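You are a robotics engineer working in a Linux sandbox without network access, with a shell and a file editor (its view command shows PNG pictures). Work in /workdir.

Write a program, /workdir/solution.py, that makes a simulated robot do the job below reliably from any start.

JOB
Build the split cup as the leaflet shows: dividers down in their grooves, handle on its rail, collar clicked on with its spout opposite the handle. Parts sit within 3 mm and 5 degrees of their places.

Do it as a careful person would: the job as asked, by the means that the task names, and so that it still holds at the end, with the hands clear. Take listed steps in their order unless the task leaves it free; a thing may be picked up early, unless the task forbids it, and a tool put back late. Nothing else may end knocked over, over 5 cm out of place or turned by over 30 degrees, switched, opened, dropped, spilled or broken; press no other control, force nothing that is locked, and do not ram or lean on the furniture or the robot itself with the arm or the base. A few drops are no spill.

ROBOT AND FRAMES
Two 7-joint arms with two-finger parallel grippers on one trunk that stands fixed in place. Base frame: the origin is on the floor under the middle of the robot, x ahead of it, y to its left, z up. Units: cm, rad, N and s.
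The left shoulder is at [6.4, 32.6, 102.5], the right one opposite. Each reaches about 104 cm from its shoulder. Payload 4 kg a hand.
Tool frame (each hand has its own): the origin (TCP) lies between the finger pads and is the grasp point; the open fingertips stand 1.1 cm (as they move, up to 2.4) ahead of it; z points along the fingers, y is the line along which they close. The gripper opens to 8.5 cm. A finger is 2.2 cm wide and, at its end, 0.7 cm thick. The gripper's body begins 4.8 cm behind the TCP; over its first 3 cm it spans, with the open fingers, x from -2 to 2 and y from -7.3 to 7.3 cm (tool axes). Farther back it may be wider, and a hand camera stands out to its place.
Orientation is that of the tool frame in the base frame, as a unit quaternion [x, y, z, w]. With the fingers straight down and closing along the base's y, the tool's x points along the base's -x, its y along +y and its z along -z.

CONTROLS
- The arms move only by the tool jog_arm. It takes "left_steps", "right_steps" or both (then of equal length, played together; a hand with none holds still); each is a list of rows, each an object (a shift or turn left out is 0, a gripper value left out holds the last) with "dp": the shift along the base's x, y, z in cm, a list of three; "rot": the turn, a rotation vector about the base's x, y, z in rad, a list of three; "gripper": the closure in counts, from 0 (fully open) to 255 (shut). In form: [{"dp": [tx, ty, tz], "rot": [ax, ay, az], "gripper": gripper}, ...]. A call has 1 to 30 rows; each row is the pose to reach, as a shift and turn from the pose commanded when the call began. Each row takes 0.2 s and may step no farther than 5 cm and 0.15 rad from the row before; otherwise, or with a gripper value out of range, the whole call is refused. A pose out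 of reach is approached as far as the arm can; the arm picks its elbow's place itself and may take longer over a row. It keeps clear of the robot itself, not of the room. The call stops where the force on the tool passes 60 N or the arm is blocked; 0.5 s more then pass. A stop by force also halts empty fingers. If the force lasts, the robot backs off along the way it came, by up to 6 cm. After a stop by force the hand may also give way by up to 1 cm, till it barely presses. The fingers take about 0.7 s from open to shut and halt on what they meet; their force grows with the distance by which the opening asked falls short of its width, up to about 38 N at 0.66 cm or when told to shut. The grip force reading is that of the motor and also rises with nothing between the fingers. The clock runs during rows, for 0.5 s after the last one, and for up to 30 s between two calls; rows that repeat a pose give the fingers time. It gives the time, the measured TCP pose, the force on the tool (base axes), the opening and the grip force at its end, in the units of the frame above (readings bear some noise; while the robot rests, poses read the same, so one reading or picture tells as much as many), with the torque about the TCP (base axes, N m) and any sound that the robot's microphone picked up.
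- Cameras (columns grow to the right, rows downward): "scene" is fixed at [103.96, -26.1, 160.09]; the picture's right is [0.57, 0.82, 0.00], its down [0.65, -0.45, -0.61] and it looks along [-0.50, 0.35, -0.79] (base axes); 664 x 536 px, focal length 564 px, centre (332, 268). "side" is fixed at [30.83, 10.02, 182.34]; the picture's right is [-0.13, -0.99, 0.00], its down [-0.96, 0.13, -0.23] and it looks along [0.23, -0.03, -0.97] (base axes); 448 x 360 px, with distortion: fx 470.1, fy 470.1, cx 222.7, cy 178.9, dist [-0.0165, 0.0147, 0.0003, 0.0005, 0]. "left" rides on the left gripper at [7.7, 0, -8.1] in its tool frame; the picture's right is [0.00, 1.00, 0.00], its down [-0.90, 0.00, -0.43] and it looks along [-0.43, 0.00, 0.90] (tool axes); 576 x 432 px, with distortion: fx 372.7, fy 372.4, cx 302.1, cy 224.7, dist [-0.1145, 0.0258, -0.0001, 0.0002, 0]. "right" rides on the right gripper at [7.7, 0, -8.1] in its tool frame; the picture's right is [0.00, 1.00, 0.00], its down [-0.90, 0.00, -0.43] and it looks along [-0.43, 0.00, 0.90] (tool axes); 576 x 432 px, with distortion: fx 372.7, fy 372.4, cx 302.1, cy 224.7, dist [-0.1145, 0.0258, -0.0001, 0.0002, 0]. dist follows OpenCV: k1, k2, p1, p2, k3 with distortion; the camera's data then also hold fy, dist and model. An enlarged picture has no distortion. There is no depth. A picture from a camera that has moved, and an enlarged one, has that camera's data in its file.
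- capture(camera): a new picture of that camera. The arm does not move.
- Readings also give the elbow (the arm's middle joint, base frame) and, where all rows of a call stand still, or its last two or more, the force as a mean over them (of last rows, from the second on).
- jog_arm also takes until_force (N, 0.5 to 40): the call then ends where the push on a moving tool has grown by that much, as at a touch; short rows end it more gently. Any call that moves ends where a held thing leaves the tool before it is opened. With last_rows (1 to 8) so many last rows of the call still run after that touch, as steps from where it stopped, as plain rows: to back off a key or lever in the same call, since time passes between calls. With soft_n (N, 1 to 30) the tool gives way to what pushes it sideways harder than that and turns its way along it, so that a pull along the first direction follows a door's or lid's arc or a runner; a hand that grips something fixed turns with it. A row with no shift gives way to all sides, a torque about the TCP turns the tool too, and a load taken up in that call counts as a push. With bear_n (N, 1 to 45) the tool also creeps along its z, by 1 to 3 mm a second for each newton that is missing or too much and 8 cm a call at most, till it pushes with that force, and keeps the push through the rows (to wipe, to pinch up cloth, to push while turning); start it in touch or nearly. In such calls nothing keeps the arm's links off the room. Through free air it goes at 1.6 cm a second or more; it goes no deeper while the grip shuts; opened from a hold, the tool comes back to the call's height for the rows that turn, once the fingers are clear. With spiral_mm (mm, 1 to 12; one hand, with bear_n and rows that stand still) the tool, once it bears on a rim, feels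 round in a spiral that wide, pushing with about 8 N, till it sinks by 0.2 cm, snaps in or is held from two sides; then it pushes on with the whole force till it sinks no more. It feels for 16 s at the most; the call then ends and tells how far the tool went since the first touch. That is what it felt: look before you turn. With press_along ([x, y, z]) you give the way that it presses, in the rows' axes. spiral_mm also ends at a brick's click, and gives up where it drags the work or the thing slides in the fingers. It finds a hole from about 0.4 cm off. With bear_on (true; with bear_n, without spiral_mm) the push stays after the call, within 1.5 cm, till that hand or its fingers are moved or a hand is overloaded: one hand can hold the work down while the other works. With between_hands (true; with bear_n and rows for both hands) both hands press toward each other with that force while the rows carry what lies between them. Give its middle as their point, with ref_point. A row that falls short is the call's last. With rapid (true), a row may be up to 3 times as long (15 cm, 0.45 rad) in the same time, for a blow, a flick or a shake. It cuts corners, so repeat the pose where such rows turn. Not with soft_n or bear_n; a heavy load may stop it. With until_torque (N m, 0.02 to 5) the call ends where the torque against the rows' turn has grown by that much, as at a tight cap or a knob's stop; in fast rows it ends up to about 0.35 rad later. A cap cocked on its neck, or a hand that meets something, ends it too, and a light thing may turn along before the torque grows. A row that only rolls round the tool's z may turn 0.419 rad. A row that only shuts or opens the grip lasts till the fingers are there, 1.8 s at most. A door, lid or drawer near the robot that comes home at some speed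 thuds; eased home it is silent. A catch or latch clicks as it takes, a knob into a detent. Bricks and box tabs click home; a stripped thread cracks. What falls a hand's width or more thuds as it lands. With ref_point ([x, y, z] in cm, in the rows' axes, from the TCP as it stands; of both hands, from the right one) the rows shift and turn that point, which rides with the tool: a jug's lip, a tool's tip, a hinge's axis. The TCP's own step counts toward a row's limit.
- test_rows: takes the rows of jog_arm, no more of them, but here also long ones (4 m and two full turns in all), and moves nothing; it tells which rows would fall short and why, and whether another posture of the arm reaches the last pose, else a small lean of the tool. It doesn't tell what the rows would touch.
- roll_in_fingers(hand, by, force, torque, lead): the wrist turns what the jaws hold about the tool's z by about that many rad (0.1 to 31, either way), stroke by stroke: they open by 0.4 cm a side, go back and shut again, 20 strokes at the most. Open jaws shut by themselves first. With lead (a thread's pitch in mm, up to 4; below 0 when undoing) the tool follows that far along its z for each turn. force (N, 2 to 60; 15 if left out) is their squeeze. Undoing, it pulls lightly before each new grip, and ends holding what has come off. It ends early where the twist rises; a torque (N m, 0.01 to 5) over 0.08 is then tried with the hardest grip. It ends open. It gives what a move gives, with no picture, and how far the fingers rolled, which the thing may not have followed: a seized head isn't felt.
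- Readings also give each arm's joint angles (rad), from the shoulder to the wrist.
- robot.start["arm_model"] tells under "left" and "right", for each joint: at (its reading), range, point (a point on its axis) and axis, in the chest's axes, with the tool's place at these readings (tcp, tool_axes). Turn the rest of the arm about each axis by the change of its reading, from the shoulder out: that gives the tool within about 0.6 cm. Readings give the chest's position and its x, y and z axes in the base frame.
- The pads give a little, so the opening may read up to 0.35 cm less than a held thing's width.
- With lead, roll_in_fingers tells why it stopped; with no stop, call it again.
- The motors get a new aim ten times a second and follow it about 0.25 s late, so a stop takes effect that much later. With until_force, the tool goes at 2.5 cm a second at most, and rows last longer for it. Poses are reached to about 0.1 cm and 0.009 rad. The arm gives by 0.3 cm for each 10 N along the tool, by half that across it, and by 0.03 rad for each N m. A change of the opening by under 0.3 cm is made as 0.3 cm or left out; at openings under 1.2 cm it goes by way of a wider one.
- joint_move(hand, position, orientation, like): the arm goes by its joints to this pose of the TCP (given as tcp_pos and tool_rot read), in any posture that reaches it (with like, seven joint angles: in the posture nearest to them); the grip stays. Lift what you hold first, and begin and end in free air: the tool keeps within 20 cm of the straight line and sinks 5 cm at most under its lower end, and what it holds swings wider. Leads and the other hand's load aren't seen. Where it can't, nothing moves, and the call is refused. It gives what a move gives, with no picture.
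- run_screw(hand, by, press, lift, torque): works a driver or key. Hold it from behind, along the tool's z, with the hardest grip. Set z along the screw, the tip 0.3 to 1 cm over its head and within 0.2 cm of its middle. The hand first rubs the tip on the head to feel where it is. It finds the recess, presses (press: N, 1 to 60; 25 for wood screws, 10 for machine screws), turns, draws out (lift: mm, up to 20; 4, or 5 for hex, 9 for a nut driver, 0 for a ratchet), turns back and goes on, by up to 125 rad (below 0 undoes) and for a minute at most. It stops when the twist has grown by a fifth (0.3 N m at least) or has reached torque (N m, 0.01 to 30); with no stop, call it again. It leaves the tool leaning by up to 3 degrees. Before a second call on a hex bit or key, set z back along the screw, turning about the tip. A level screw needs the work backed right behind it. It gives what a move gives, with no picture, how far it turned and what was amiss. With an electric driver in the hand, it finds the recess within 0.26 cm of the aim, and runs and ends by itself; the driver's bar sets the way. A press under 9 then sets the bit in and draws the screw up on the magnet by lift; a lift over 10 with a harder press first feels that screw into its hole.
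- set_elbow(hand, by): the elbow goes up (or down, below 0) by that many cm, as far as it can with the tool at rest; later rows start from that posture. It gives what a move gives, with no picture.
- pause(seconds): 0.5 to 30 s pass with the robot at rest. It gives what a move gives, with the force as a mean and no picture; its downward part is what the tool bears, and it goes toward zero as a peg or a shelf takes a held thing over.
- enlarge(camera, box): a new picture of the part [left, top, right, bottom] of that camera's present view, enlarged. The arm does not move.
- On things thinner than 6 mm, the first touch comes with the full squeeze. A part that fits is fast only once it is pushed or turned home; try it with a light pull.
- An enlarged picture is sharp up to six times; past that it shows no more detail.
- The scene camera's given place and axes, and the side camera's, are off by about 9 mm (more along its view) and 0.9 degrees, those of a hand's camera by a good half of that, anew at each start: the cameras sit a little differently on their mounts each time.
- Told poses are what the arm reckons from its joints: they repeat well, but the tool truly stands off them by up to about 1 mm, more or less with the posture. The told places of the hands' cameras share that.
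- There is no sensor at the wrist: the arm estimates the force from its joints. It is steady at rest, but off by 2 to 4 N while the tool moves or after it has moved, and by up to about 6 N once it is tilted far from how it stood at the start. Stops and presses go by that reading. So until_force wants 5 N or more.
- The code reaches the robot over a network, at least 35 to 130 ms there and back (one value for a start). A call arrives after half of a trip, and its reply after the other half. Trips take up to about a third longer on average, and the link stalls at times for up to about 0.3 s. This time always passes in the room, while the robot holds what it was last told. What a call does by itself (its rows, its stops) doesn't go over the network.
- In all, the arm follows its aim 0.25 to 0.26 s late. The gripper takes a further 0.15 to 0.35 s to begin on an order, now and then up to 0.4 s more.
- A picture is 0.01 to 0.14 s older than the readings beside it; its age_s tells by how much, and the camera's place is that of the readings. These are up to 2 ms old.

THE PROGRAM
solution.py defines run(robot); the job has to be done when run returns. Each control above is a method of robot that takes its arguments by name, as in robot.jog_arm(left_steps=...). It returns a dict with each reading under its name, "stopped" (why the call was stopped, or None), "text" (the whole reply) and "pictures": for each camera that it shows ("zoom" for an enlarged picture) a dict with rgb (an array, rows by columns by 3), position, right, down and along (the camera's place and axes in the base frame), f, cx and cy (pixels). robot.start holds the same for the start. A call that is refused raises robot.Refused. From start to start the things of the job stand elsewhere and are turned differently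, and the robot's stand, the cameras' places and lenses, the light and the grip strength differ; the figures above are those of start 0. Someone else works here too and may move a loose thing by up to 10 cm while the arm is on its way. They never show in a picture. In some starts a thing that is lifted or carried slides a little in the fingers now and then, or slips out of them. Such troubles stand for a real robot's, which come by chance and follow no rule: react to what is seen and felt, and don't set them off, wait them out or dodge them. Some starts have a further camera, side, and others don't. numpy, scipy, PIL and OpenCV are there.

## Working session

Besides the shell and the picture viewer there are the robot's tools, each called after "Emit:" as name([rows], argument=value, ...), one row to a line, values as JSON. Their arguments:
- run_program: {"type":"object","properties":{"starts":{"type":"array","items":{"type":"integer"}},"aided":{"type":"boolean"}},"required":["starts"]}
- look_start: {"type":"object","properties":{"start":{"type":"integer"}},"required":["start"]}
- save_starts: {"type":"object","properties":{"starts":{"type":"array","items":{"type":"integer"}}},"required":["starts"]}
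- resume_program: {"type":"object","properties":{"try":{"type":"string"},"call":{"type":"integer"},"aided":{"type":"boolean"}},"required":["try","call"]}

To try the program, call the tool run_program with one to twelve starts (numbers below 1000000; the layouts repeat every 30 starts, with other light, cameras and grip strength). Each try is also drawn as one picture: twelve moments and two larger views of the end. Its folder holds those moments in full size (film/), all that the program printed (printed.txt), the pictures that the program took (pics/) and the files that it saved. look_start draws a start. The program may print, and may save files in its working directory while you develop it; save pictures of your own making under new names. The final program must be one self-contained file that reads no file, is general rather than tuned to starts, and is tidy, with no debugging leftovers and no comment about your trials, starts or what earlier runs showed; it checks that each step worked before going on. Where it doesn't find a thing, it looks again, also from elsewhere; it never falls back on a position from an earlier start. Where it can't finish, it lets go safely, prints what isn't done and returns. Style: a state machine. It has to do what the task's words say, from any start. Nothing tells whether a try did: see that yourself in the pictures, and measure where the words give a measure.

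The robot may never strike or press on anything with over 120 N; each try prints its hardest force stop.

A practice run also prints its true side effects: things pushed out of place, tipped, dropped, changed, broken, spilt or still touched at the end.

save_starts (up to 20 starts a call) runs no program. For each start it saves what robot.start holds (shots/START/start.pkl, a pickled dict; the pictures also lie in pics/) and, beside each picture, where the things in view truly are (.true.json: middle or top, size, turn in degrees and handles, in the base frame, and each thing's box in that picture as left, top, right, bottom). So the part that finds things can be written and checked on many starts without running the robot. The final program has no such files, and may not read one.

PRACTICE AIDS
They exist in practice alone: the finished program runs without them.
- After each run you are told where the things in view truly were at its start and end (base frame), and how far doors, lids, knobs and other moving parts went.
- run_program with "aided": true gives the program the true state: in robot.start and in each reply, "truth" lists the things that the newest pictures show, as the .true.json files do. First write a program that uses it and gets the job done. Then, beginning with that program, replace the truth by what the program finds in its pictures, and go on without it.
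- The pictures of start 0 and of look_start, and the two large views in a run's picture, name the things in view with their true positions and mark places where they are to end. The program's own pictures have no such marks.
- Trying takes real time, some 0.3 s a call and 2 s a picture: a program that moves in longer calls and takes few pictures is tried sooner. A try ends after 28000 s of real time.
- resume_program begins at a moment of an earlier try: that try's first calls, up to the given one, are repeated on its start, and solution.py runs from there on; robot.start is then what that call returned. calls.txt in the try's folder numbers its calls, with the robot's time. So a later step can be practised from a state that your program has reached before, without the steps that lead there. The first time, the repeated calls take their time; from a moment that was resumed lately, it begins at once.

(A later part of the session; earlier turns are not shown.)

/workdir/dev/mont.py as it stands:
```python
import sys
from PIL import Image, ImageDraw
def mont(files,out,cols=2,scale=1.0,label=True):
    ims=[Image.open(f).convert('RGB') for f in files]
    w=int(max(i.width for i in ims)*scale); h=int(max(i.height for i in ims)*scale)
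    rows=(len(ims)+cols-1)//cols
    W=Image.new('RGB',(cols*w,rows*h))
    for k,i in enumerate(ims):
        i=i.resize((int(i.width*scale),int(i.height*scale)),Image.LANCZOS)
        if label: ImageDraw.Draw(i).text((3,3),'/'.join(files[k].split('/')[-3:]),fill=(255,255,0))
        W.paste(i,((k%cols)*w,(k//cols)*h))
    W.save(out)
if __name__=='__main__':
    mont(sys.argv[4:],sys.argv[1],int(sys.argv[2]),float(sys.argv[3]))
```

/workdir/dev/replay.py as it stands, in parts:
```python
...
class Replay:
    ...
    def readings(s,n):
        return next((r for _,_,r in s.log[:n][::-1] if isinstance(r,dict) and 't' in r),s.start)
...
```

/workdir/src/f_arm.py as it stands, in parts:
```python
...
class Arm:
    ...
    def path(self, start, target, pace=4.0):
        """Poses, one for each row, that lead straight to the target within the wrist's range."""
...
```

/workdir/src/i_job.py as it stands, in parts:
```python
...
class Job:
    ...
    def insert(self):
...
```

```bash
        """How far each point is from the leaflet, what lies behind it, and all things."""
        normal, offset = self.leaflet
        room = np.maximum(points @ normal + offset, points[:, 2] - self.table - LEAFLET_HEIGHT)
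        for shape, frame in self.bodies(but):
            local = apply(inverse(frame), points)
            near = np.linalg.norm(local, axis=1) < 24
            if near.any():
                room[near] = np.minimum(room[near], shape.distance(local[near]))
        return room

    def clearance(self, arm, frames, gap=None, but=()):
        """The least room left round the hand and its load at these tool poses."""
        spheres = hand_spheres(arm.gap if gap is None else gap)
        if arm.load and arm.load not in but:
            outline = apply(arm.in_hand, arm.load.outline)
            spheres = np.vstack([spheres, np.c_[outline, np.zeros(len(outline))]])
        points = np.concatenate([apply(frame, spheres[:, :3]) for frame in frames])
        room = np.minimum(self.room(points, (arm.load, *but)), points[:, 2] - self.floor(points))
        other = self.other(arm)
        hand = hand_spheres(other.gap)
        apart = cdist(points, apply(other.frame, hand[:, :3])) - hand[:, 3] - 1.0
        return (np.minimum(room, apart.min(1)) - np.tile(spheres[:, 3], len(frames))).min()

    def routes(self, arm, target):
        """Lists of waypoints that may lead to the target, the most direct first."""
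        def raised(frame, height):
            return arm.within_reach(shift(z=max(0, self.table + height - frame[2, 3])) @ frame)

        start = arm.frame
        yield [target]
        for height in (20, 26, 32):
            yield [raised(start, height), raised(target, height), target]
        for drawn in (0.8, 0.6):
            between = (start[:3, 3] + target[:3, 3]) / 2
            between = arm.shoulder + (between - arm.shoulder) * drawn
            between[2] = self.table + 30
            turns = [tool_down(between, heading_of(-frame[:3, 0])) for frame in (start, target)]
            yield [raised(start, 26), *turns, raised(target, 26), target]

    def travel(self, arm, target):
        ends = min(self.clearance(arm, [frame]) for frame in (arm.frame, target))
        for route in self.routes(arm, target):
            legs = list(itertools.pairwise([arm.frame] + route))
            poses = [p for a, b in legs for p in arm.path(a, b, pace=1.5)]
            if (all(arm.posture(p)[0] < REACH + 0.3 and arm.posture(p)[1] < MOST_BEND + 0.1 for p in poses)
                    and self.clearance(arm, poses) > min(2.0, ends - 0.2)):
                for waypoint in route:
                    arm.move(waypoint)
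                return
        raise Setback(f"no clear way for the {arm.name} arm to {target[:3, 3].round()}")

    def park(self, arm):
        self.travel(arm, tool_down((36, 46 * arm.side, self.table + 32), rad(70) * arm.side))

    def viewpoint(self, arm, points, heading, pitch, distance, but=()):
        """The clear tool pose, nearest to the wish, from which the camera sees the points."""
        other, middle = self.other(arm), points.mean(0)
        bodies = self.bodies(but) + [(hand_shape(other.gap), other.frame)]
        wishes = itertools.product(range(-180, 180, 15), range(-40, 41, 10), (0, 4, 8, 14, -4))
        for turn, tip, farther in sorted(
                wishes, key=lambda w: (w[0] / 35) ** 2 + (w[1] / 18) ** 2 + (w[2] / 7) ** 2):
            frame = tool_down((0, 0, 0), heading + rad(turn), np.clip(pitch + rad(tip), -0.7, 0.9))
            eye = middle - frame[:3, :3] @ SIGHT * (distance + farther)
            frame[:3, 3] = eye - frame[:3, :3] @ arm.tool_to_camera[:3, 3]
            if (arm.strain(frame) < 0.8 and self.clearance(arm, [frame]) > 2.5
                    and in_sight(eye, points, bodies).mean() > 0.7):
                return frame
        raise Setback(f"the {arm.name} camera has no view of {middle.round()}")

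    def view(self, arm, points=None):
        """A picture from where the arm is, of these points or of all in its sight."""
        hands = [(hand_shape(a.gap), a.frame) for a in (arm, self.other(arm))]
        return View(arm.picture(points), arm.mount, hands + self.bodies())

    def look(self, arm, thing, heading, pitch, distance, margin=1.5):
        """Takes the camera to a view of the thing and returns its picture."""
        points = apply(thing.frame, thing.outline)
        self.travel(arm, self.viewpoint(arm, points, heading, pitch, distance, but=(thing,)))
        return self.view(arm, surround(points, margin))

    def level_spots(self, radius, but=(), on_wood=False):
        """Points with this much level top round them, and how far each is from other things."""
        spots = []
        for area, z in ((~self.wood, 0), (self.wood, BOARD_THICKNESS))[:1 + on_wood]:
            inner = ndimage.distance_transform_edt(np.pad(area, 1))[1:-1, 1:-1] * self.grid.cell
            keep = (inner > radius)[::2, ::2]
            spots.append(np.c_[self.grid.x[::2, ::2][keep], self.grid.y[::2, ::2][keep],
                               np.full(keep.sum(), self.table + z)])
        spots = np.vstack(spots)
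        return spots, self.room(spots + UP * 2, but)


def surround(points, margin):
    return np.concatenate([points + margin * step for step in np.r_[np.eye(3), -np.eye(3)]])


E
python3 - <<'E'
s=open('/workdir/src/a_geom.py').read()
s=s.replace("import math\n","import math\nfrom dataclasses import dataclass\n").replace("from scipy.spatial.transform","from scipy.spatial.distance import cdist\nfrom scipy.spatial.transform")
open('/workdir/src/a_geom.py','w').write(s)
s=open('/workdir/src/f_arm.py').read()
s=s.replace("REACH, MOST_BEND, MOST_ROLL = 72.5, 1.95, 2.85","REACH, MOST_BEND, MOST_ROLL = 72.8, 1.95, 2.85")
s=s.replace("        self.held = None\n","        self.load = self.in_hand = None\n")
s=s.replace('''        return max(0.0, 1 + (stretch - REACH) / 4, 1 + (bend - MOST_BEND) / 0.25,
                   1 + (abs(roll) - MOST_ROLL) / 0.4, 1 + (0.1 - bend) / 0.25)

''','''        return max(0.0, 1 + (stretch - REACH) / 4, 1 + (28 - stretch) / 4, 1 + (0.1 - bend) / 0.25,
                   1 + (bend - MOST_BEND) / 0.25, 1 + (abs(roll) - MOST_ROLL) / 0.4)

    def within_reach(self, frame):
        """The pose, drawn level toward the shoulder as far as the arm needs."""
        while self.posture(frame)[0] > REACH - 0.3:
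            frame = pose(-0.5 * toward(self.bearing(apply(frame, (0, 0, -WRIST_TO_TCP))))) @ frame
        return frame

''')
s=s.replace('''    def path(self, start, target, pace=4.0, other_way=False):''','''    def path(self, start, target, pace=4.0):''')
s=s.replace('''        if (abs(roll) > math.pi + (0.3 if abs(twist) < 0.5 else 0)) != other_way:''','''        if abs(roll) > math.pi + (0.3 if abs(twist) < 0.5 else 0):''')
s=s.replace('''            reply = self.link.call("jog_arm", **{f"{self.name}_steps": rows}, **options)
''','''            reply = self.link.call("jog_arm", **{f"{self.name}_steps": rows}, **options)
            if self.load:
                self.load.frame = self.frame @ self.in_hand
''')
open('/workdir/src/f_arm.py','w').write(s)
E
cat > src/i_job.py <<'E'
# ---------------------------------------------------------------- the job

SURVEY_POSES = ((45, 0, 114, 0), (56, 14, 112, 0), (50, 30, 114, 15))  # x, y outward, z, heading
CALIBRATION_VIEWS = ((30, 25, 32), (70, 0, 19), (115, 15, 25), (170, -25, 20), (220, 0, 21),
                     (270, 10, 18), (315, 28, 26))  # heading from the bearing, pitch, distance
RAIL_HEADING = rad(-115)
BACK_OFF, ABOVE, HOVER = 4.0, 3.0, 0.5
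TOUCH = 7.0
HELD_SPREAD = (0.6, 0.05, 0.6, 0.015, 0.2, 0.015)
NUDGED = (0.15, 0.15, 0.08, 0.004, 0.004, 0.02)
MOST_SETBACKS = 12


@dataclass
class Plan:
    """Which arm takes a thing by which grasp, and to which pose."""

    arm: Arm
    grasp: Grasp
    goal: np.ndarray
    cost: float
    twin: np.ndarray = None  # how the thing is turned in its seat; None if it is only set down


class Job:
    """The state machine: each state is a method that returns the next one."""

    def __init__(self, robot):
        self.link = Link(robot)
        self.bench = Bench(self.link)
        self.cup = self.bench.cup
        self.overview = []
        self.calibrated = []
        self.thing = self.plan = None
        self.views = []
        self.pushes = 0

    def run(self):
        state, setbacks = self.unfold, 0
        while state:
            note("STATE", state.__name__, self.thing and self.thing.name, "t", self.link.readings["t"])
            try:
                state = state()
            except Setback as setback:
                setbacks += 1
                print(f"setback in {state.__name__}: {setback}")
                state = self.recover if setbacks < MOST_SETBACKS else self.give_up
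                if setbacks > MOST_SETBACKS:
                    return

    # ---- getting to know the bench

    def unfold(self):
        for arm in self.bench.arms:
            self.link.call("joint_move", hand=arm.name, position=[40, 24 * arm.side, 110],
                           orientation=[0, 1, 0, 0], like=[0.2 * arm.side, 0.3, -0.2, 1.4, 0.1, 1.45, 2.6])
        return self.survey

    def survey(self):
        bench, views = self.bench, []
        for arm in bench.arms:
            for x, y, z, heading in SURVEY_POSES:
                arm.move(tool_down((x, y * arm.side, z), rad(heading) * arm.side, rad(13)))
                views.append(bench.view(arm))
        self.overview = views
        bench.leaflet = find_leaflet([pair for pair in itertools.pairwise(views)
                                      if pair[0].mount is pair[1].mount])
        if bench.leaflet is None:
            raise Setback("the leaflet was not found")
        score, rim = find_rim(views, Grid((35, -55), (self.leaflet_foot(75), 55), 0.25), range(76, 94))
        note("rim", score, rim, bench.leaflet)
        if score < 0.18:
            raise Setback("the cup was not found")
        frame, _ = fit(self.cup.shape, views, pose(rim - UP * CUP_HEIGHT), UPRIGHT, (1.5, 1, 0.6), [RIM])
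        bench.set_cup(frame)
        bench.table = frame[2, 3]
        self.map_bench()
        return self.choose

    def leaflet_foot(self, z):
        normal, offset = self.bench.leaflet
        return -(offset + normal[2] * z) / normal[0]

    def map_bench(self):
        """Finds the table's edge, the boards and, roughly, the loose parts in the overview."""
        bench, views = self.bench, self.overview
        foot = self.leaflet_foot(bench.table)
        bench.edge = find_table_edge(views, Grid((foot - 35, -25), (foot - 12, 35), 0.4), bench.table)
        grid = bench.grid = Grid((bench.edge, -60), (foot, 60), 0.5)
        masks = [tint_mask(view, "wood").astype(np.float32) for view in views]
        wood = grid.blend(views, masks, bench.table + BOARD_THICKNESS, doubt=0.1) > 0.35
        bench.wood = fill_boards(wood)
        for tint in dict.fromkeys(part.tint for part in bench.parts):
            loose = [part for part in bench.parts if part.tint == tint and not part.seated]
            allowed, frames = np.hypot(grid.x - self.cup.frame[0, 3], grid.y - self.cup.frame[1, 3]) > 5, []
            for part in loose:
                rests = [part.resting(way, bench.table + 0.6) for way in part.lies]
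                score, frame = search(part.shape, tint, rests, views, grid, allowed)[0]
                x, y, _ = apply(frame, part.middle)
                allowed = allowed & (np.hypot(grid.x - x, grid.y - y) > 5)
                frames += [frame] * (score > 0.42)
                note("coarse", part.name, round(score, 2), desc(frame), off(part, frame))
            for part, frame in itertools.zip_longest(loose, sorted(frames, key=lambda f: f[0, 3])):
                part.frame = frame
        note("table", bench.table, "edge", bench.edge, "foot", foot)

    def calibrate(self):
        """Fits how one hand's camera sits on its mount, and the cup, from all round the cup."""
        bench, cup = self.bench, self.cup
        arm = self.next_to_calibrate()
        bench.park(bench.other(arm))
        views, frame = [], cup.frame
        for heading, pitch, distance in CALIBRATION_VIEWS:
            heading = arm.bearing(cup.centre) + arm.side * rad(heading)
            views.append(bench.look(arm, cup, heading, rad(pitch), distance))
        frame, agreement = fit(cup.shape, views, frame, UPRIGHT, (1.5, 1, 0.6, 0.4, 0.3, 0.2, 0.1),
                               [RIM], mount=arm.mount)
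        note("mount", arm.name, mdesc(arm.mount.error), round(agreement, 2))
        if agreement < 0.6:
            arm.mount.error = np.eye(4)
            raise Setback("the pictures of the cup do not agree")
        frame = self.find_cup_turn(frame, views)
        frame, agreement = fit(cup.shape, views, frame, UPRIGHT, (0.15, 0.1), [RIM, RIBS], mount=arm.mount)
        note("mount", arm.name, mdesc(arm.mount.error), round(agreement, 2), desc(frame), off(cup, frame))
        bench.set_cup(frame)
        bench.table = frame[2, 3]
        self.calibrated.append(arm)
        if len(self.calibrated) == 1:
            self.map_bench()
        return self.choose

    def next_to_calibrate(self):
        waiting = [arm for arm in self.bench.arms if arm not in self.calibrated]
        return min(waiting, key=lambda arm: np.linalg.norm(self.cup.centre - arm.shoulder))

    def find_cup_turn(self, frame, views):
        shape = self.cup.shape
        frame = best_turn(shape, frame, views, [RIBS], np.arange(0, math.pi, rad(1.5)), blur=2.0)
        frame, _ = fit(shape, views, frame, UPRIGHT, (0.15, 0.1), [RIM, RIBS])
        note("rail", [round(edge_score(shape, frame @ spin(z=t), views, [RAIL], 1.5), 2) for t in (0, math.pi)])
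        return best_turn(shape, frame, views, [RAIL], (0, math.pi))

    # ---- deciding what comes next

    def choose(self):
        bench = self.bench
        if not self.calibrated:
            return self.calibrate
        if not self.cup.seated:
            self.thing = self.cup
            return self.plan_cup
        if len(self.calibrated) < 2:
            return self.calibrate
        self.thing = next((part for part in bench.parts if not part.seated), None)
        self.pushes = 0
        return self.locate if self.thing else self.finish

    def plan_cup(self):
        """Picks a bare spot that both arms reach well, with the rail toward the robot."""
        bench = self.bench
        spots, room = bench.level_spots(6.5, but=(self.cup,))
        if len(spots) == 0:
            raise Setback("there is no free spot for the cup")
        reach = np.max([np.linalg.norm(spots - arm.shoulder, axis=1) for arm in bench.arms], 0)
        goal = pose(spots[np.argmin(reach + 2 * np.maximum(0, 12 - room))], (0, 0, RAIL_HEADING))
        self.plan = self.best_plan(self.cup, self.calibrated, [(goal, None)], rise=1.5)
        if self.plan is None:
            raise Setback("the cup is out of reach")
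        self.views = []
        return self.pick

    def locate(self):
        """Measures the part from close by and plans how to take it."""
        bench, part = self.bench, self.thing
        if part.frame is None:
            raise Setback(f"the {part.name} was not found")
        arm = min(bench.arms, key=lambda a: np.linalg.norm(part.centre - a.shoulder))
        self.make_way(arm)
        bearing = arm.bearing(part.centre)
        self.views = [bench.look(arm, part, bearing + arm.side * rad(turn), rad(pitch), 26, margin=3)
                      for turn, pitch in ((25, 22), (85, 8))]
        part.frame = self.measure_loose(part, self.views)
        seats = [(self.cup.frame @ part.seat @ twin, twin) for twin in part.twins]
        self.plan = (self.best_plan(part, bench.arms, seats, part.entry + ABOVE)
                     or self.plan_restaging(part, seats))
        return self.pick

    def make_way(self, arm):
        self.bench.park(self.bench.other(arm))

    def measure_loose(self, part, views):
        bench, centre = self.bench, part.centre
        rests = [part.resting(way, bench.table + z) for way in part.lies for z in (0, 0.45, 0.9)]
        guesses = []
        for _, frame in search(part.shape, part.tint, rests, views, Grid(centre - 3, centre + 3, 0.2)):
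            if len(guesses) < 4 and all(part.turn_between(frame, g) > rad(35) for g in guesses):
                guesses.append(frame)
        if part is bench.collar:
            ring, _ = fit(part.shape, views, guesses[0], FREE, (1.0, 0.7, 0.4, 0.2), [RING])
            guesses = [best_turn(part.shape, ring, views, [SPOUT], np.arange(0, 2 * math.pi, rad(2)), 2.5)]
        fits = [fit(part.shape, views, guess, FREE, (0.6, 0.4, 0.2, 0.1)) for guess in guesses]
        frame, agreement = max(fits, key=lambda result: result[1])
        note("loose", part.name, [round(f[1], 2) for f in fits], desc(frame), off(part, frame))
        if agreement < 0.55:
            raise Setback(f"the {part.name} is not where it was")
        return max((frame @ twin for twin in part.twins), key=lambda twin: twin[2, 2])

    def effort(self, arm, thing, frames, opening):
        """How awkward these tool poses are; infinite if one is out of reach or not clear."""
        strain = max(arm.strain(frame) for frame in frames)
        if strain > 1:
            return math.inf
        room = self.bench.clearance(arm, frames, opening, but=(thing,), alone=True)
        return 4 * strain ** 2 + max(0, 0.6 - room) if room > 0.05 else math.inf

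    def lift_height(self, thing, frame):
        """How far the thing has to rise to come free of a slot or the cup."""
        if thing is self.cup:
            return 1.5
        local = apply(inverse(self.cup.frame) @ frame, thing.outline)
        on_cup = np.hypot(local[:, 0], local[:, 1]).min() < RAIL_X
        return max(2.9, on_cup * (CUP_HEIGHT + 1 - local[:, 2].min()))

    def best_plan(self, thing, arms, goals, rise, source=None):
        """The easiest way to take the thing from the source to one of the (pose, twin) goals."""
        source = thing.frame if source is None else source
        lift, plans = shift(z=self.lift_height(thing, source)), []
        for arm, grasp in itertools.product(arms, thing.grasps):
            take = source @ grasp.frame
            ends = [(goal, twin, [goal @ grasp.held, shift(z=rise) @ goal @ grasp.held])
                    for goal, twin in goals]
            ends = [end for end in ends if end[2][0][2, 2] < -0.3 and max(map(arm.strain, end[2])) <= 1]
            if take[2, 2] > -0.3 or not ends:
                continue
            cost = grasp.cost + self.effort(
                arm, thing, [take, take @ shift(z=-BACK_OFF), lift @ take], grasp.opening)
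            if cost < min([plan.cost for plan in plans], default=math.inf):
                plans += [Plan(arm, grasp, goal, cost + self.effort(arm, thing, poses, grasp.width + 0.9), twin)
                          for goal, twin, poses in ends]
        plan = min(plans, key=lambda plan: plan.cost, default=None)
        return plan if plan and plan.cost < math.inf else None

    def plan_restaging(self, part, seats):
        """A plan to stand the part on a free spot from which it can be taken to its seat."""
        bench = self.bench
        spots, room = bench.level_spots(np.ptp(part.box[:, 0]) / 2 + 2, but=(part,), on_wood=True)
        reach = np.max([np.linalg.norm(spots - arm.shoulder, axis=1) for arm in bench.arms], 0)
        worth = reach + 0.5 * np.linalg.norm(spots - part.centre, axis=1) + 3 * np.maximum(0, 11 - room)
        for x, y, z in spots[np.argsort(worth)][:60:12]:
            goals = [shift(x, y) @ part.resting(spin(z=rad(turn)), z) for turn in range(0, 360, 30)]
            goals = [(goal, None) for goal in goals
                     if self.best_plan(part, bench.arms, seats, part.entry + ABOVE, goal)]
            frames = [part.frame @ twin for twin in part.twins]
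            plans = [(self.best_plan(part, bench.arms, goals, ABOVE, frame), frame) for frame in frames]
            plans = [(plan, frame) for plan, frame in plans if plan]
            if plans:
                plan, part.frame = min(plans, key=lambda entry: entry[0].cost)
                return plan
        raise Setback(f"the {part.name} cannot be taken as it lies")

    # ---- moving a thing

    def pick(self):
        bench, thing, arm, grasp = self.bench, self.thing, self.plan.arm, self.plan.grasp
        note("plan", arm.name, round(self.plan.cost, 2), "grasp", mdesc(grasp.frame), "goal", desc(self.plan.goal))
        self.make_way(arm)
        arm.grip(grasp.opening)
        bench.travel(arm, thing.frame @ grasp.frame @ shift(z=-BACK_OFF))
        view = bench.view(arm, surround(apply(thing.frame, thing.outline), 1.0))
        groups = [RIM, RIBS] if thing is self.cup else None
        frame, agreement = fit(thing.shape, [view], thing.frame, (0.05,) * 3 + (0.003,) * 3, (0.25, 0.15), groups)
        note("before grasp", round(agreement, 2), mdesc(inverse(thing.frame) @ frame))
        if agreement < 0.4:
            raise Setback(f"the {thing.name} has been moved")
        thing.frame, take = frame, frame @ grasp.frame
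        arm.settle(take @ shift(z=-BACK_OFF), within=0.06)
        if arm.feel(take, TOUCH):
            arm.move(take @ shift(z=-BACK_OFF))
            raise Setback(f"the fingers met something on their way to the {thing.name}")
        arm.settle(take, within=0.05)
        arm.grip(SHUT)
        note("gripped", arm.gap, arm.reading("gripper_force"), arm.reading("wrist_force"))
        arm.load, arm.in_hand = thing, inverse(grasp.held)
        self.hold_gap = arm.gap
        arm.move(shift(z=self.lift_height(thing, frame)) @ arm.frame, pace=0.7)
        note("lifted", arm.gap, arm.reading("wrist_force"))
        return self.set_down if self.plan.twin is None else self.align

    def set_down(self):
        bench, thing, arm = self.bench, self.thing, self.plan.arm
        target = self.plan.goal @ inverse(arm.in_hand)
        bench.travel(arm, shift(z=1.5 if thing is self.cup else ABOVE) @ target)
        met = arm.feel(shift(z=-0.4) @ target, TOUCH - 1, pace=0.25)
        note("set down", met, mdesc(inverse(self.plan.goal) @ thing.frame), arm.gap)
        self.release(arm, self.plan.grasp.opening)
        thing.frame = self.plan.goal
        if thing is self.cup:
            self.cup.seated = True
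        return self.choose

    def release(self, arm, opening):
        arm.load = None
        arm.grip(opening)
        arm.move(arm.within_reach(arm.frame @ shift(z=-BACK_OFF)), pace=1.5)

    def measure_at_cup(self, arm, part, spread, pivot=None, spans=(0.4, 0.2, 0.1)):
        """Measures the cup and the part on or over it with both cameras; returns the agreement."""
        bench, cup = self.bench, self.cup
        points = np.vstack([apply(cup.frame, cup.shape.points[cup.shape.groups == OUTER_RIM]),
                            apply(part.frame, part.outline)])
        views = [bench.view(a, surround(points, 0.8)) for a in (arm, bench.other(arm))]
        views[1].looseness = 3.0
        frame, agreement = fit(cup.shape, views, cup.frame, NUDGED, (0.4, 0.2, 0.1), [RIM, RIBS, RAIL],
                               register=True)
        note("cup", round(agreement, 2), mdesc(inverse(cup.frame) @ frame), off(cup, frame))
        if agreement < 0.3:
            raise Setback("the cup has been moved")
        bench.set_cup(frame)
        frame, agreement = fit(part.shape, views, part.frame, spread, spans, pivot=pivot)
        note(part.name, round(agreement, 2), "moved", mdesc(inverse(part.frame) @ frame), "to seat", mdesc(inverse(cup.frame @ part.seat) @ frame))
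        part.frame = frame
        return agreement

    def align(self):
        """Holds the part just over its seat while the other hand's camera watches from the side."""
        bench, part, arm = self.bench, self.thing, self.plan.arm

        def over_seat(height):
            return self.cup.frame @ shift(z=part.entry + height) @ part.seat @ self.plan.twin

        bench.travel(arm, over_seat(ABOVE) @ inverse(arm.in_hand))
        self.watch(bench.other(arm), part)
        for height in (ABOVE, HOVER, HOVER, HOVER):
            arm.move(over_seat(height) @ inverse(arm.in_hand), pace=1.0)
            spans = (1.2, 0.7, 0.4, 0.2, 0.1) if height == ABOVE else (0.4, 0.2, 0.1)
            if self.measure_at_cup(arm, part, HELD_SPREAD, inverse(arm.in_hand), spans) < 0.4:
                raise Setback(f"the {part.name} is not seen in the fingers")
            arm.in_hand = inverse(arm.frame) @ part.frame
            miss = inverse(over_seat(HOVER)) @ part.frame
            if np.linalg.norm(miss[:3, 3]) < 0.2 and np.linalg.norm(rotvec(miss)) < 0.03:
                arm.settle(over_seat(HOVER) @ inverse(arm.in_hand), arm.in_hand[:3, 3])
                return self.insert
        raise Setback(f"the {part.name} does not come to rest over its seat")

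    def watch(self, arm, part):
        bench, cup = self.bench, self.cup
        entry = cup.frame @ shift(z=part.entry) @ part.seat
        points = apply(entry, part.outline[part.outline[:, 2] < 3])
        heading = min((heading_of(k * cup.frame[:3, 1]) for k in (1, -1)), key=abs)
        arm.grip(OPEN)
        bench.travel(arm, bench.viewpoint(arm, points, heading, rad(32), 27, but=(cup, *bench.parts)))

    def insert(self):
        part, arm = self.thing, self.plan.arm
        seat = self.cup.frame @ part.seat @ self.plan.twin

        def lower(height, force, pace):
            met = arm.feel(shift(z=height) @ seat @ inverse(arm.in_hand), force, pace)
            note("lower", height, met, mdesc(inverse(seat) @ part.frame), arm.reading("wrist_force"), arm.reading("wrist_torque"))
            return part.frame[2, 3] - seat[2, 3]

        if part is self.bench.collar:
            lower(-0.2, TOUCH, 0.15)
        else:
            if lower(part.entry - 1.3, TOUCH, 0.15) > part.entry - 0.9:
                arm.move(shift(z=part.entry + HOVER) @ seat @ inverse(arm.in_hand), pace=1.0)
                raise Setback(f"the {part.name} did not enter")
            for force in (10, 15):
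                if lower(-0.3, force, 0.4) < 0.15:
                    break
        self.release(arm, self.plan.grasp.width + 1.0)
        return self.check

    def check(self):
        part, arm = self.thing, self.plan.arm
        agreement = self.measure_at_cup(arm, part, (0.3, 0.3, 0.5, 0.05, 0.05, 0.05))
        miss = min((inverse(self.cup.frame @ part.seat @ twin) @ part.frame for twin in part.twins),
                   key=lambda m: np.linalg.norm(rotvec(m)))
        if agreement < 0.35 or np.hypot(*miss[:2, 3]) > 0.4:
            raise Setback(f"the {part.name} is not in its place")
        if abs(miss[2, 3]) > 0.15 or np.linalg.norm(rotvec(miss)) > rad(3) or (
                part is self.bench.collar and not self.pushes):
            return self.press
        part.seated = True
        return self.choose

    def press(self):
        bench, part = self.bench, self.thing
        self.pushes += 1
        if self.pushes > 3:
            raise Setback(f"the {part.name} does not go home")
        seat = self.cup.frame @ part.seat
        rise = shift(z=max(0, part.frame[2, 3] - seat[2, 3]) + 2)
        cost, arm, push = min(
            ((push.cost + self.effort(arm, part, [seat @ push.frame, rise @ seat @ push.frame], push.opening),
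              arm, push) for arm in bench.arms for push in part.presses), key=lambda entry: entry[0])
        if cost == math.inf:
            raise Setback(f"the {part.name} cannot be reached to press it home")
        self.make_way(arm)
        arm.grip(push.opening)
        bench.travel(arm, rise @ seat @ push.frame)
        arm.settle(rise @ seat @ push.frame)
        arm.feel(shift(z=-1.5) @ seat @ push.frame, 35, pace=0.15)
        note("pressed", arm.name, mdesc(inverse(seat @ push.frame) @ arm.frame), arm.reading("wrist_force"))
        arm.move(rise @ shift(z=2) @ seat @ push.frame)
        self.plan.arm = arm
        self.watch(bench.other(arm), part)
        return self.check

    # ---- ends

    def recover(self):
        return self.give_up

    def finish(self):
        for arm in self.bench.arms:
            self.bench.park(arm)
        print("the split cup is built")

    def give_up(self):
        print("not done:", ", ".join(part.name for part in self.bench.parts if not part.seated))


def run(robot):
    Job(robot).run()
E
python3 - <<'E'
s=open('/workdir/src/h_bench.py').read()
s=s.replace('''    def clearance(self, arm, frames, gap=None, but=()):
        """The least room left round the hand and its load at these tool poses."""''','''    def clearance(self, arm, frames, gap=None, but=(), alone=False):
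        """The least room round the hand and its load at these poses; alone, the other hand aside."""''')
s=s.replace('''        other = self.other(arm)
        hand = hand_spheres(other.gap)
        apart = cdist(points, apply(other.frame, hand[:, :3])) - hand[:, 3] - 1.0
        return (np.minimum(room, apart.min(1)) - np.tile(spheres[:, 3], len(frames))).min()
''','''        if not alone:
            other = self.other(arm)
            hand = hand_spheres(other.gap)
            apart = cdist(points, apply(other.frame, hand[:, :3])) - hand[:, 3] - 1.0
            room = np.minimum(room, apart.min(1))
        return (room - np.tile(spheres[:, 3], len(frames))).min()
''')
open('/workdir/src/h_bench.py','w').write(s)
s=open('/workdir/src/e_find.py').read()
s=s.replace('''def search(''','''def fill_boards(wood):
    """The mask with each large patch filled to the rectangle round it and the rest left out."""
    filled = np.zeros(wood.shape, np.uint8)
    patches, count = ndimage.label(ndimage.binary_opening(wood, iterations=2))
    for label in range(1, count + 1):
        cells = np.argwhere(patches == label)[:, ::-1].astype(np.int32)
        if len(cells) > 150:
            cv2.fillConvexPoly(filled, cv2.boxPoints(cv2.minAreaRect(cells)).round().astype(np.int32), 1)
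    return filled > 0


def search(''')
open('/workdir/src/e_find.py','w').write(s)
s=open('/workdir/dev/tail.py').read()
s=s.replace("_run = run\n",'''def off(thing, frame):
    name = {'cup': 'white split cup', 'teal divider': 'wide teal divider', 'pink divider': 'narrow pink divider', 'handle': 'purple cup handle', 'collar': 'grey spout collar'}[thing.name]
    T = _REC.truth.get(name) if _REC else None
    if not T: return ''
    c = apply(frame, thing.middle); t = min(T, key=lambda t: np.linalg.norm(c - t['centre']))
    dy = (math.degrees(heading_of(frame[:3, 0])) - t.get('yaw', 0) + (0 if thing.name == 'collar' else 180)) % 360 - 180
    if 'div' in thing.name: dy = (dy + 90) % 180 - 90
    return f"<off {(c - t['centre']).round(2)} {dy:.1f} true tilt {t.get('tilt')}>"
_run = run
''')
open('/workdir/dev/tail.py','w').write(s)
E
dev/build.sh && cat > dev/fake.py <<'E'
"""Kinematic stand-in: perfect moves, survey pictures from a recorded run; stops at the first close-up."""
import sys,pickle,glob,json,numpy as np,time
sys.path.insert(0,'/workdir/dev')
from replay import load
from lay import start,layout
from PIL import Image
from scipy.spatial.transform import Rotation as Rot
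class Refused(Exception): pass
class Stop(BaseException): pass
class Replay:
    Refused=Refused
    def __init__(s,run):
        s.start=start(int(run.split('start')[1])%30); s.r={k:v for k,v in s.start.items() if k not in('pictures','arm_model')}; s.r['text']=''
        s.pics=sorted(glob.glob(f'/workdir/runs/{run}/pics/*zoom.png'))[:6]
    def joint_move(s,hand,position,orientation,like):
        s.r={**s.r,hand+'_tcp_pos':position,hand+'_tool_rot':orientation,hand+'_joint angles':like,hand+'_elbow':[10,33*(1 if hand=='left' else -1),144]}; return s.r
    def jog_arm(s,**k):
        for h in('left','right'):
            if h+'_steps' in k:
                row=k[h+'_steps'][-1]
                s.r={**s.r,h+'_tcp_pos':np.add(s.r[h+'_tcp_pos'],row.get('dp',0)),h+'_tool_rot':(Rot.from_rotvec(row.get('rot',[0,0,0]))*Rot.from_quat(s.r[h+'_tool_rot'])).as_quat()}
        return s.r
    def enlarge(s,camera,box):
        if not s.pics: raise Stop
        f=s.pics.pop(0); p=json.load(open(f[:-3]+'json')); p['rgb']=np.array(Image.open(f).convert('RGB')); return {'text':'','pictures':{'zoom':p}}
if __name__=='__main__':
    G=load()
    try: G['run'](Replay(sys.argv[1]))
    except Stop: print('stop')
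E
time python3 dev/fake.py 010_start79
```

```text
[0] STATE unfold None t 0.0
[1]    ! joint_move ['']
[2]    ! joint_move ['']
[2] STATE survey None t 0.0
[3]    ! jog_arm ['']
[4]    ! enlarge ['']
[5]    ! jog_arm ['']
[6]    ! enlarge ['']
[7]    ! jog_arm ['']
[8]    ! enlarge ['']
[9]    ! jog_arm ['']
[10]    ! enlarge ['']
[11]    ! jog_arm ['']
[12]    ! enlarge ['']
[13]    ! jog_arm ['']
[14]    ! enlarge ['']
[14] rim 0.404671311378479 [63.25  4.   83.  ] (array([-0.85,  0.06,  0.53]), np.float64(21.282255083882237))
[14] coarse teal divider 0.68 [65.12 31.5  75.96] yaw -90.0 tilt 0.0 
[14] coarse teal divider 0.67 [57.62 20.   75.96] yaw -90.0 tilt 0.0 
[14] coarse pink divider 0.67 [57.12 31.5  75.96] yaw -90.0 tilt 0.0 
[14] coarse pink divider 0.66 [65.62 20.   75.96] yaw -90.0 tilt 0.0 
[14] coarse handle 0.67 [66.18 -4.61 77.  ] yaw 50.0 tilt 90.0 
[14] coarse collar 0.67 [ 66.36 -32.62  75.96] yaw 140.0 tilt 0.0 
[14] table 75.36148000675684 edge 49.61831388929916 foot 71.81831388929916
[14] STATE choose None t 0.0
[14] STATE calibrate None t 0.0
[15]    ! jog_arm ['']
[16]    ! jog_arm ['']
cpu 2
stop
real	0m2.832s
user	0m2.885s
sys	0m0.160s
```

Emit:
run_program(starts=[30], aided=true)

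```text
start 30: the program ran to its end; ended at 51 s after 33 calls; force stops 0; side effects: none; picture: runs/011_start30/film.png
truly, at the start (base frame, cm): white split cup middle [65.1, 11.1, 80.2], turned -109.0 degrees; narrow pink divider middle [57.2, 42.4, 82.2], turned -90.0 degrees; wide teal divider middle [57.1, 30.8, 82.2], turned -90.0 degrees; wide teal divider middle [65.7, 42.4, 82.2], turned -90.0 degrees; narrow pink divider middle [65.6, 30.8, 82.2], turned -90.0 degrees; purple cup handle middle [55.7, -16.7, 79.4], turned -80.0 degrees; grey spout collar middle [67.2, -19.9, 78.2], turned -25.0 degrees; cup parts board middle [59.7, -12.1, 76.4], turned -89.0 degrees; divider stand middle [61.1, 36.6, 77.6], turned -90.0 degrees
truly, at the end (base frame, cm): white split cup middle [63.4, 17.8, 80.2], turned -109.0 degrees; narrow pink divider middle [57.2, 42.4, 82.2], turned -90.0 degrees; wide teal divider middle [57.1, 30.8, 82.2], turned -90.0 degrees; wide teal divider middle [65.7, 42.4, 82.2], turned -90.0 degrees; narrow pink divider middle [65.6, 30.8, 82.2], turned -90.0 degrees; purple cup handle middle [55.7, -16.7, 79.4], turned -80.0 degrees; grey spout collar middle [67.2, -19.9, 78.2], turned -25.0 degrees; split cup leaflet middle [82.5, 12.0, 89.5], turned -90.0 degrees; divider stand middle [61.1, 36.6, 77.6], turned -90.0 degrees; teal stir stick middle [97.3, 27.4, 83.1], turned 176.0 degrees; teal paint cup middle [97.1, 25.4, 80.6], turned -90.0 degrees; violet stir stick middle [98.3, 17.4, 83.1], turned 161.0 degrees; violet paint cup middle [97.6, 15.6, 80.6], turned -90.0 degrees; berry stir stick middle [97.3, 8.1, 83.1], turned -171.0 degrees; copper stir stick middle [96.6, 37.4, 83.1], turned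 -169.0 degrees; copper paint cup middle [96.9, 35.5, 80.6], turned -90.0 degrees
[0] STATE unfold None t 0.0
[2] STATE survey None t 9.1
[14] rim 0.2788710594177246 [68.75 13.5  79.  ] (array([-0.86, -0.03,  0.51]), np.float64(22.686440772463033))
[14] coarse teal divider 0.5 [63.09 38.   71.19] yaw 40.0 tilt 0.0 <off [-2.61 -4.4  -5.74] -50.0 true tilt 0>
[14] coarse teal divider 0.5 [68.59 45.5  71.19] yaw 60.0 tilt 0.0 <off [ 2.89  3.1  -5.74] -30.0 true tilt 0>
[14] coarse pink divider 0.52 [68.59 32.   71.19] yaw 60.0 tilt 0.0 <off [ 2.99  1.2  -5.74] -30.0 true tilt 0>
[14] coarse pink divider 0.5 [59.09 45.   71.19] yaw 70.0 tilt 0.0 <off [ 1.89  2.6  -5.74] -20.0 true tilt 0>
[14] coarse handle 0.43 [ 56.21 -18.29  71.19] yaw 30.0 tilt 0.0 <off [ 1.89 -0.8  -5.71] 110.0 true tilt 0>
[14] coarse collar 0.47 [ 69.93 -21.02  71.19] yaw -150.0 tilt 0.0 <off [ 1.89 -1.6  -5.75] 55.0 true tilt 9>
[14] table 70.586614851012 edge 50.090487585489086 foot 68.69048758548908
[14] STATE choose None t 24.4
[14] STATE calibrate None t 24.4
[33] mount left t [ 0.15  0.13 -0.16] r [ 0.   -0.13  0.17] 0.1
setback in calibrate: the pictures of the cup do not agree
[33] STATE recover None t 50.9
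[33] STATE give_up None t 50.9
not done: teal divider, teal divider, pink divider, pink divider, handle, collar
cpu 3
```

```bash
cd /workdir && cat > dev/moves.py <<'E'
import sys; sys.path.insert(0,'/workdir/dev')
from replay import *
np.set_printoptions(suppress=True,precision=1)
def moves(run):
    R=Replay(run); seen={}
    for i,(n,k,r) in enumerate([('start',{},R.start)]+R.log):
        if not isinstance(r,dict): continue
        for t in r.get('truth') or []:
            if not any(w in t['name'] for w in('split cup','divider','handle','collar','board')): continue
            L=seen.setdefault(t['name'],[]); c=np.array(t['centre'])
            if L and min(np.linalg.norm(c-x) for x in L)>0.25:
                rd=R.readings(i); print(i,n,t['name'],c,t.get('yaw'),t.get('tilt'),'t',rd['t'],'L',np.array(rd['left_tcp_pos']),'R',np.array(rd['right_tcp_pos']))
            L.append(c)
moves(sys.argv[1])
E
python3 dev/moves.py 011; python3 dev/mont.py /tmp/m.png 4 0.8 runs/011_start30/pics/*zoom.png
```

```text
0 start wide teal divider [65.7 42.4 82.2] -90.0 0 t 0.0 L [ 39.2  24.1 113.1] R [ 36.9  -6.8 113.5]
0 start narrow pink divider [65.6 30.8 82.2] -90.0 0 t 0.0 L [ 39.2  24.1 113.1] R [ 36.9  -6.8 113.5]
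24 jog_arm white split cup [63.5 17.2 80.3] -109.0 0 t 42.1 L [62.1 17.3 88.4] R [ 35.9 -46.  102.6]
25 enlarge white split cup [63.4 17.8 80.2] -109.0 0 t 42.1 L [62.1 17.3 88.4] R [ 35.9 -46.  102.6]
```

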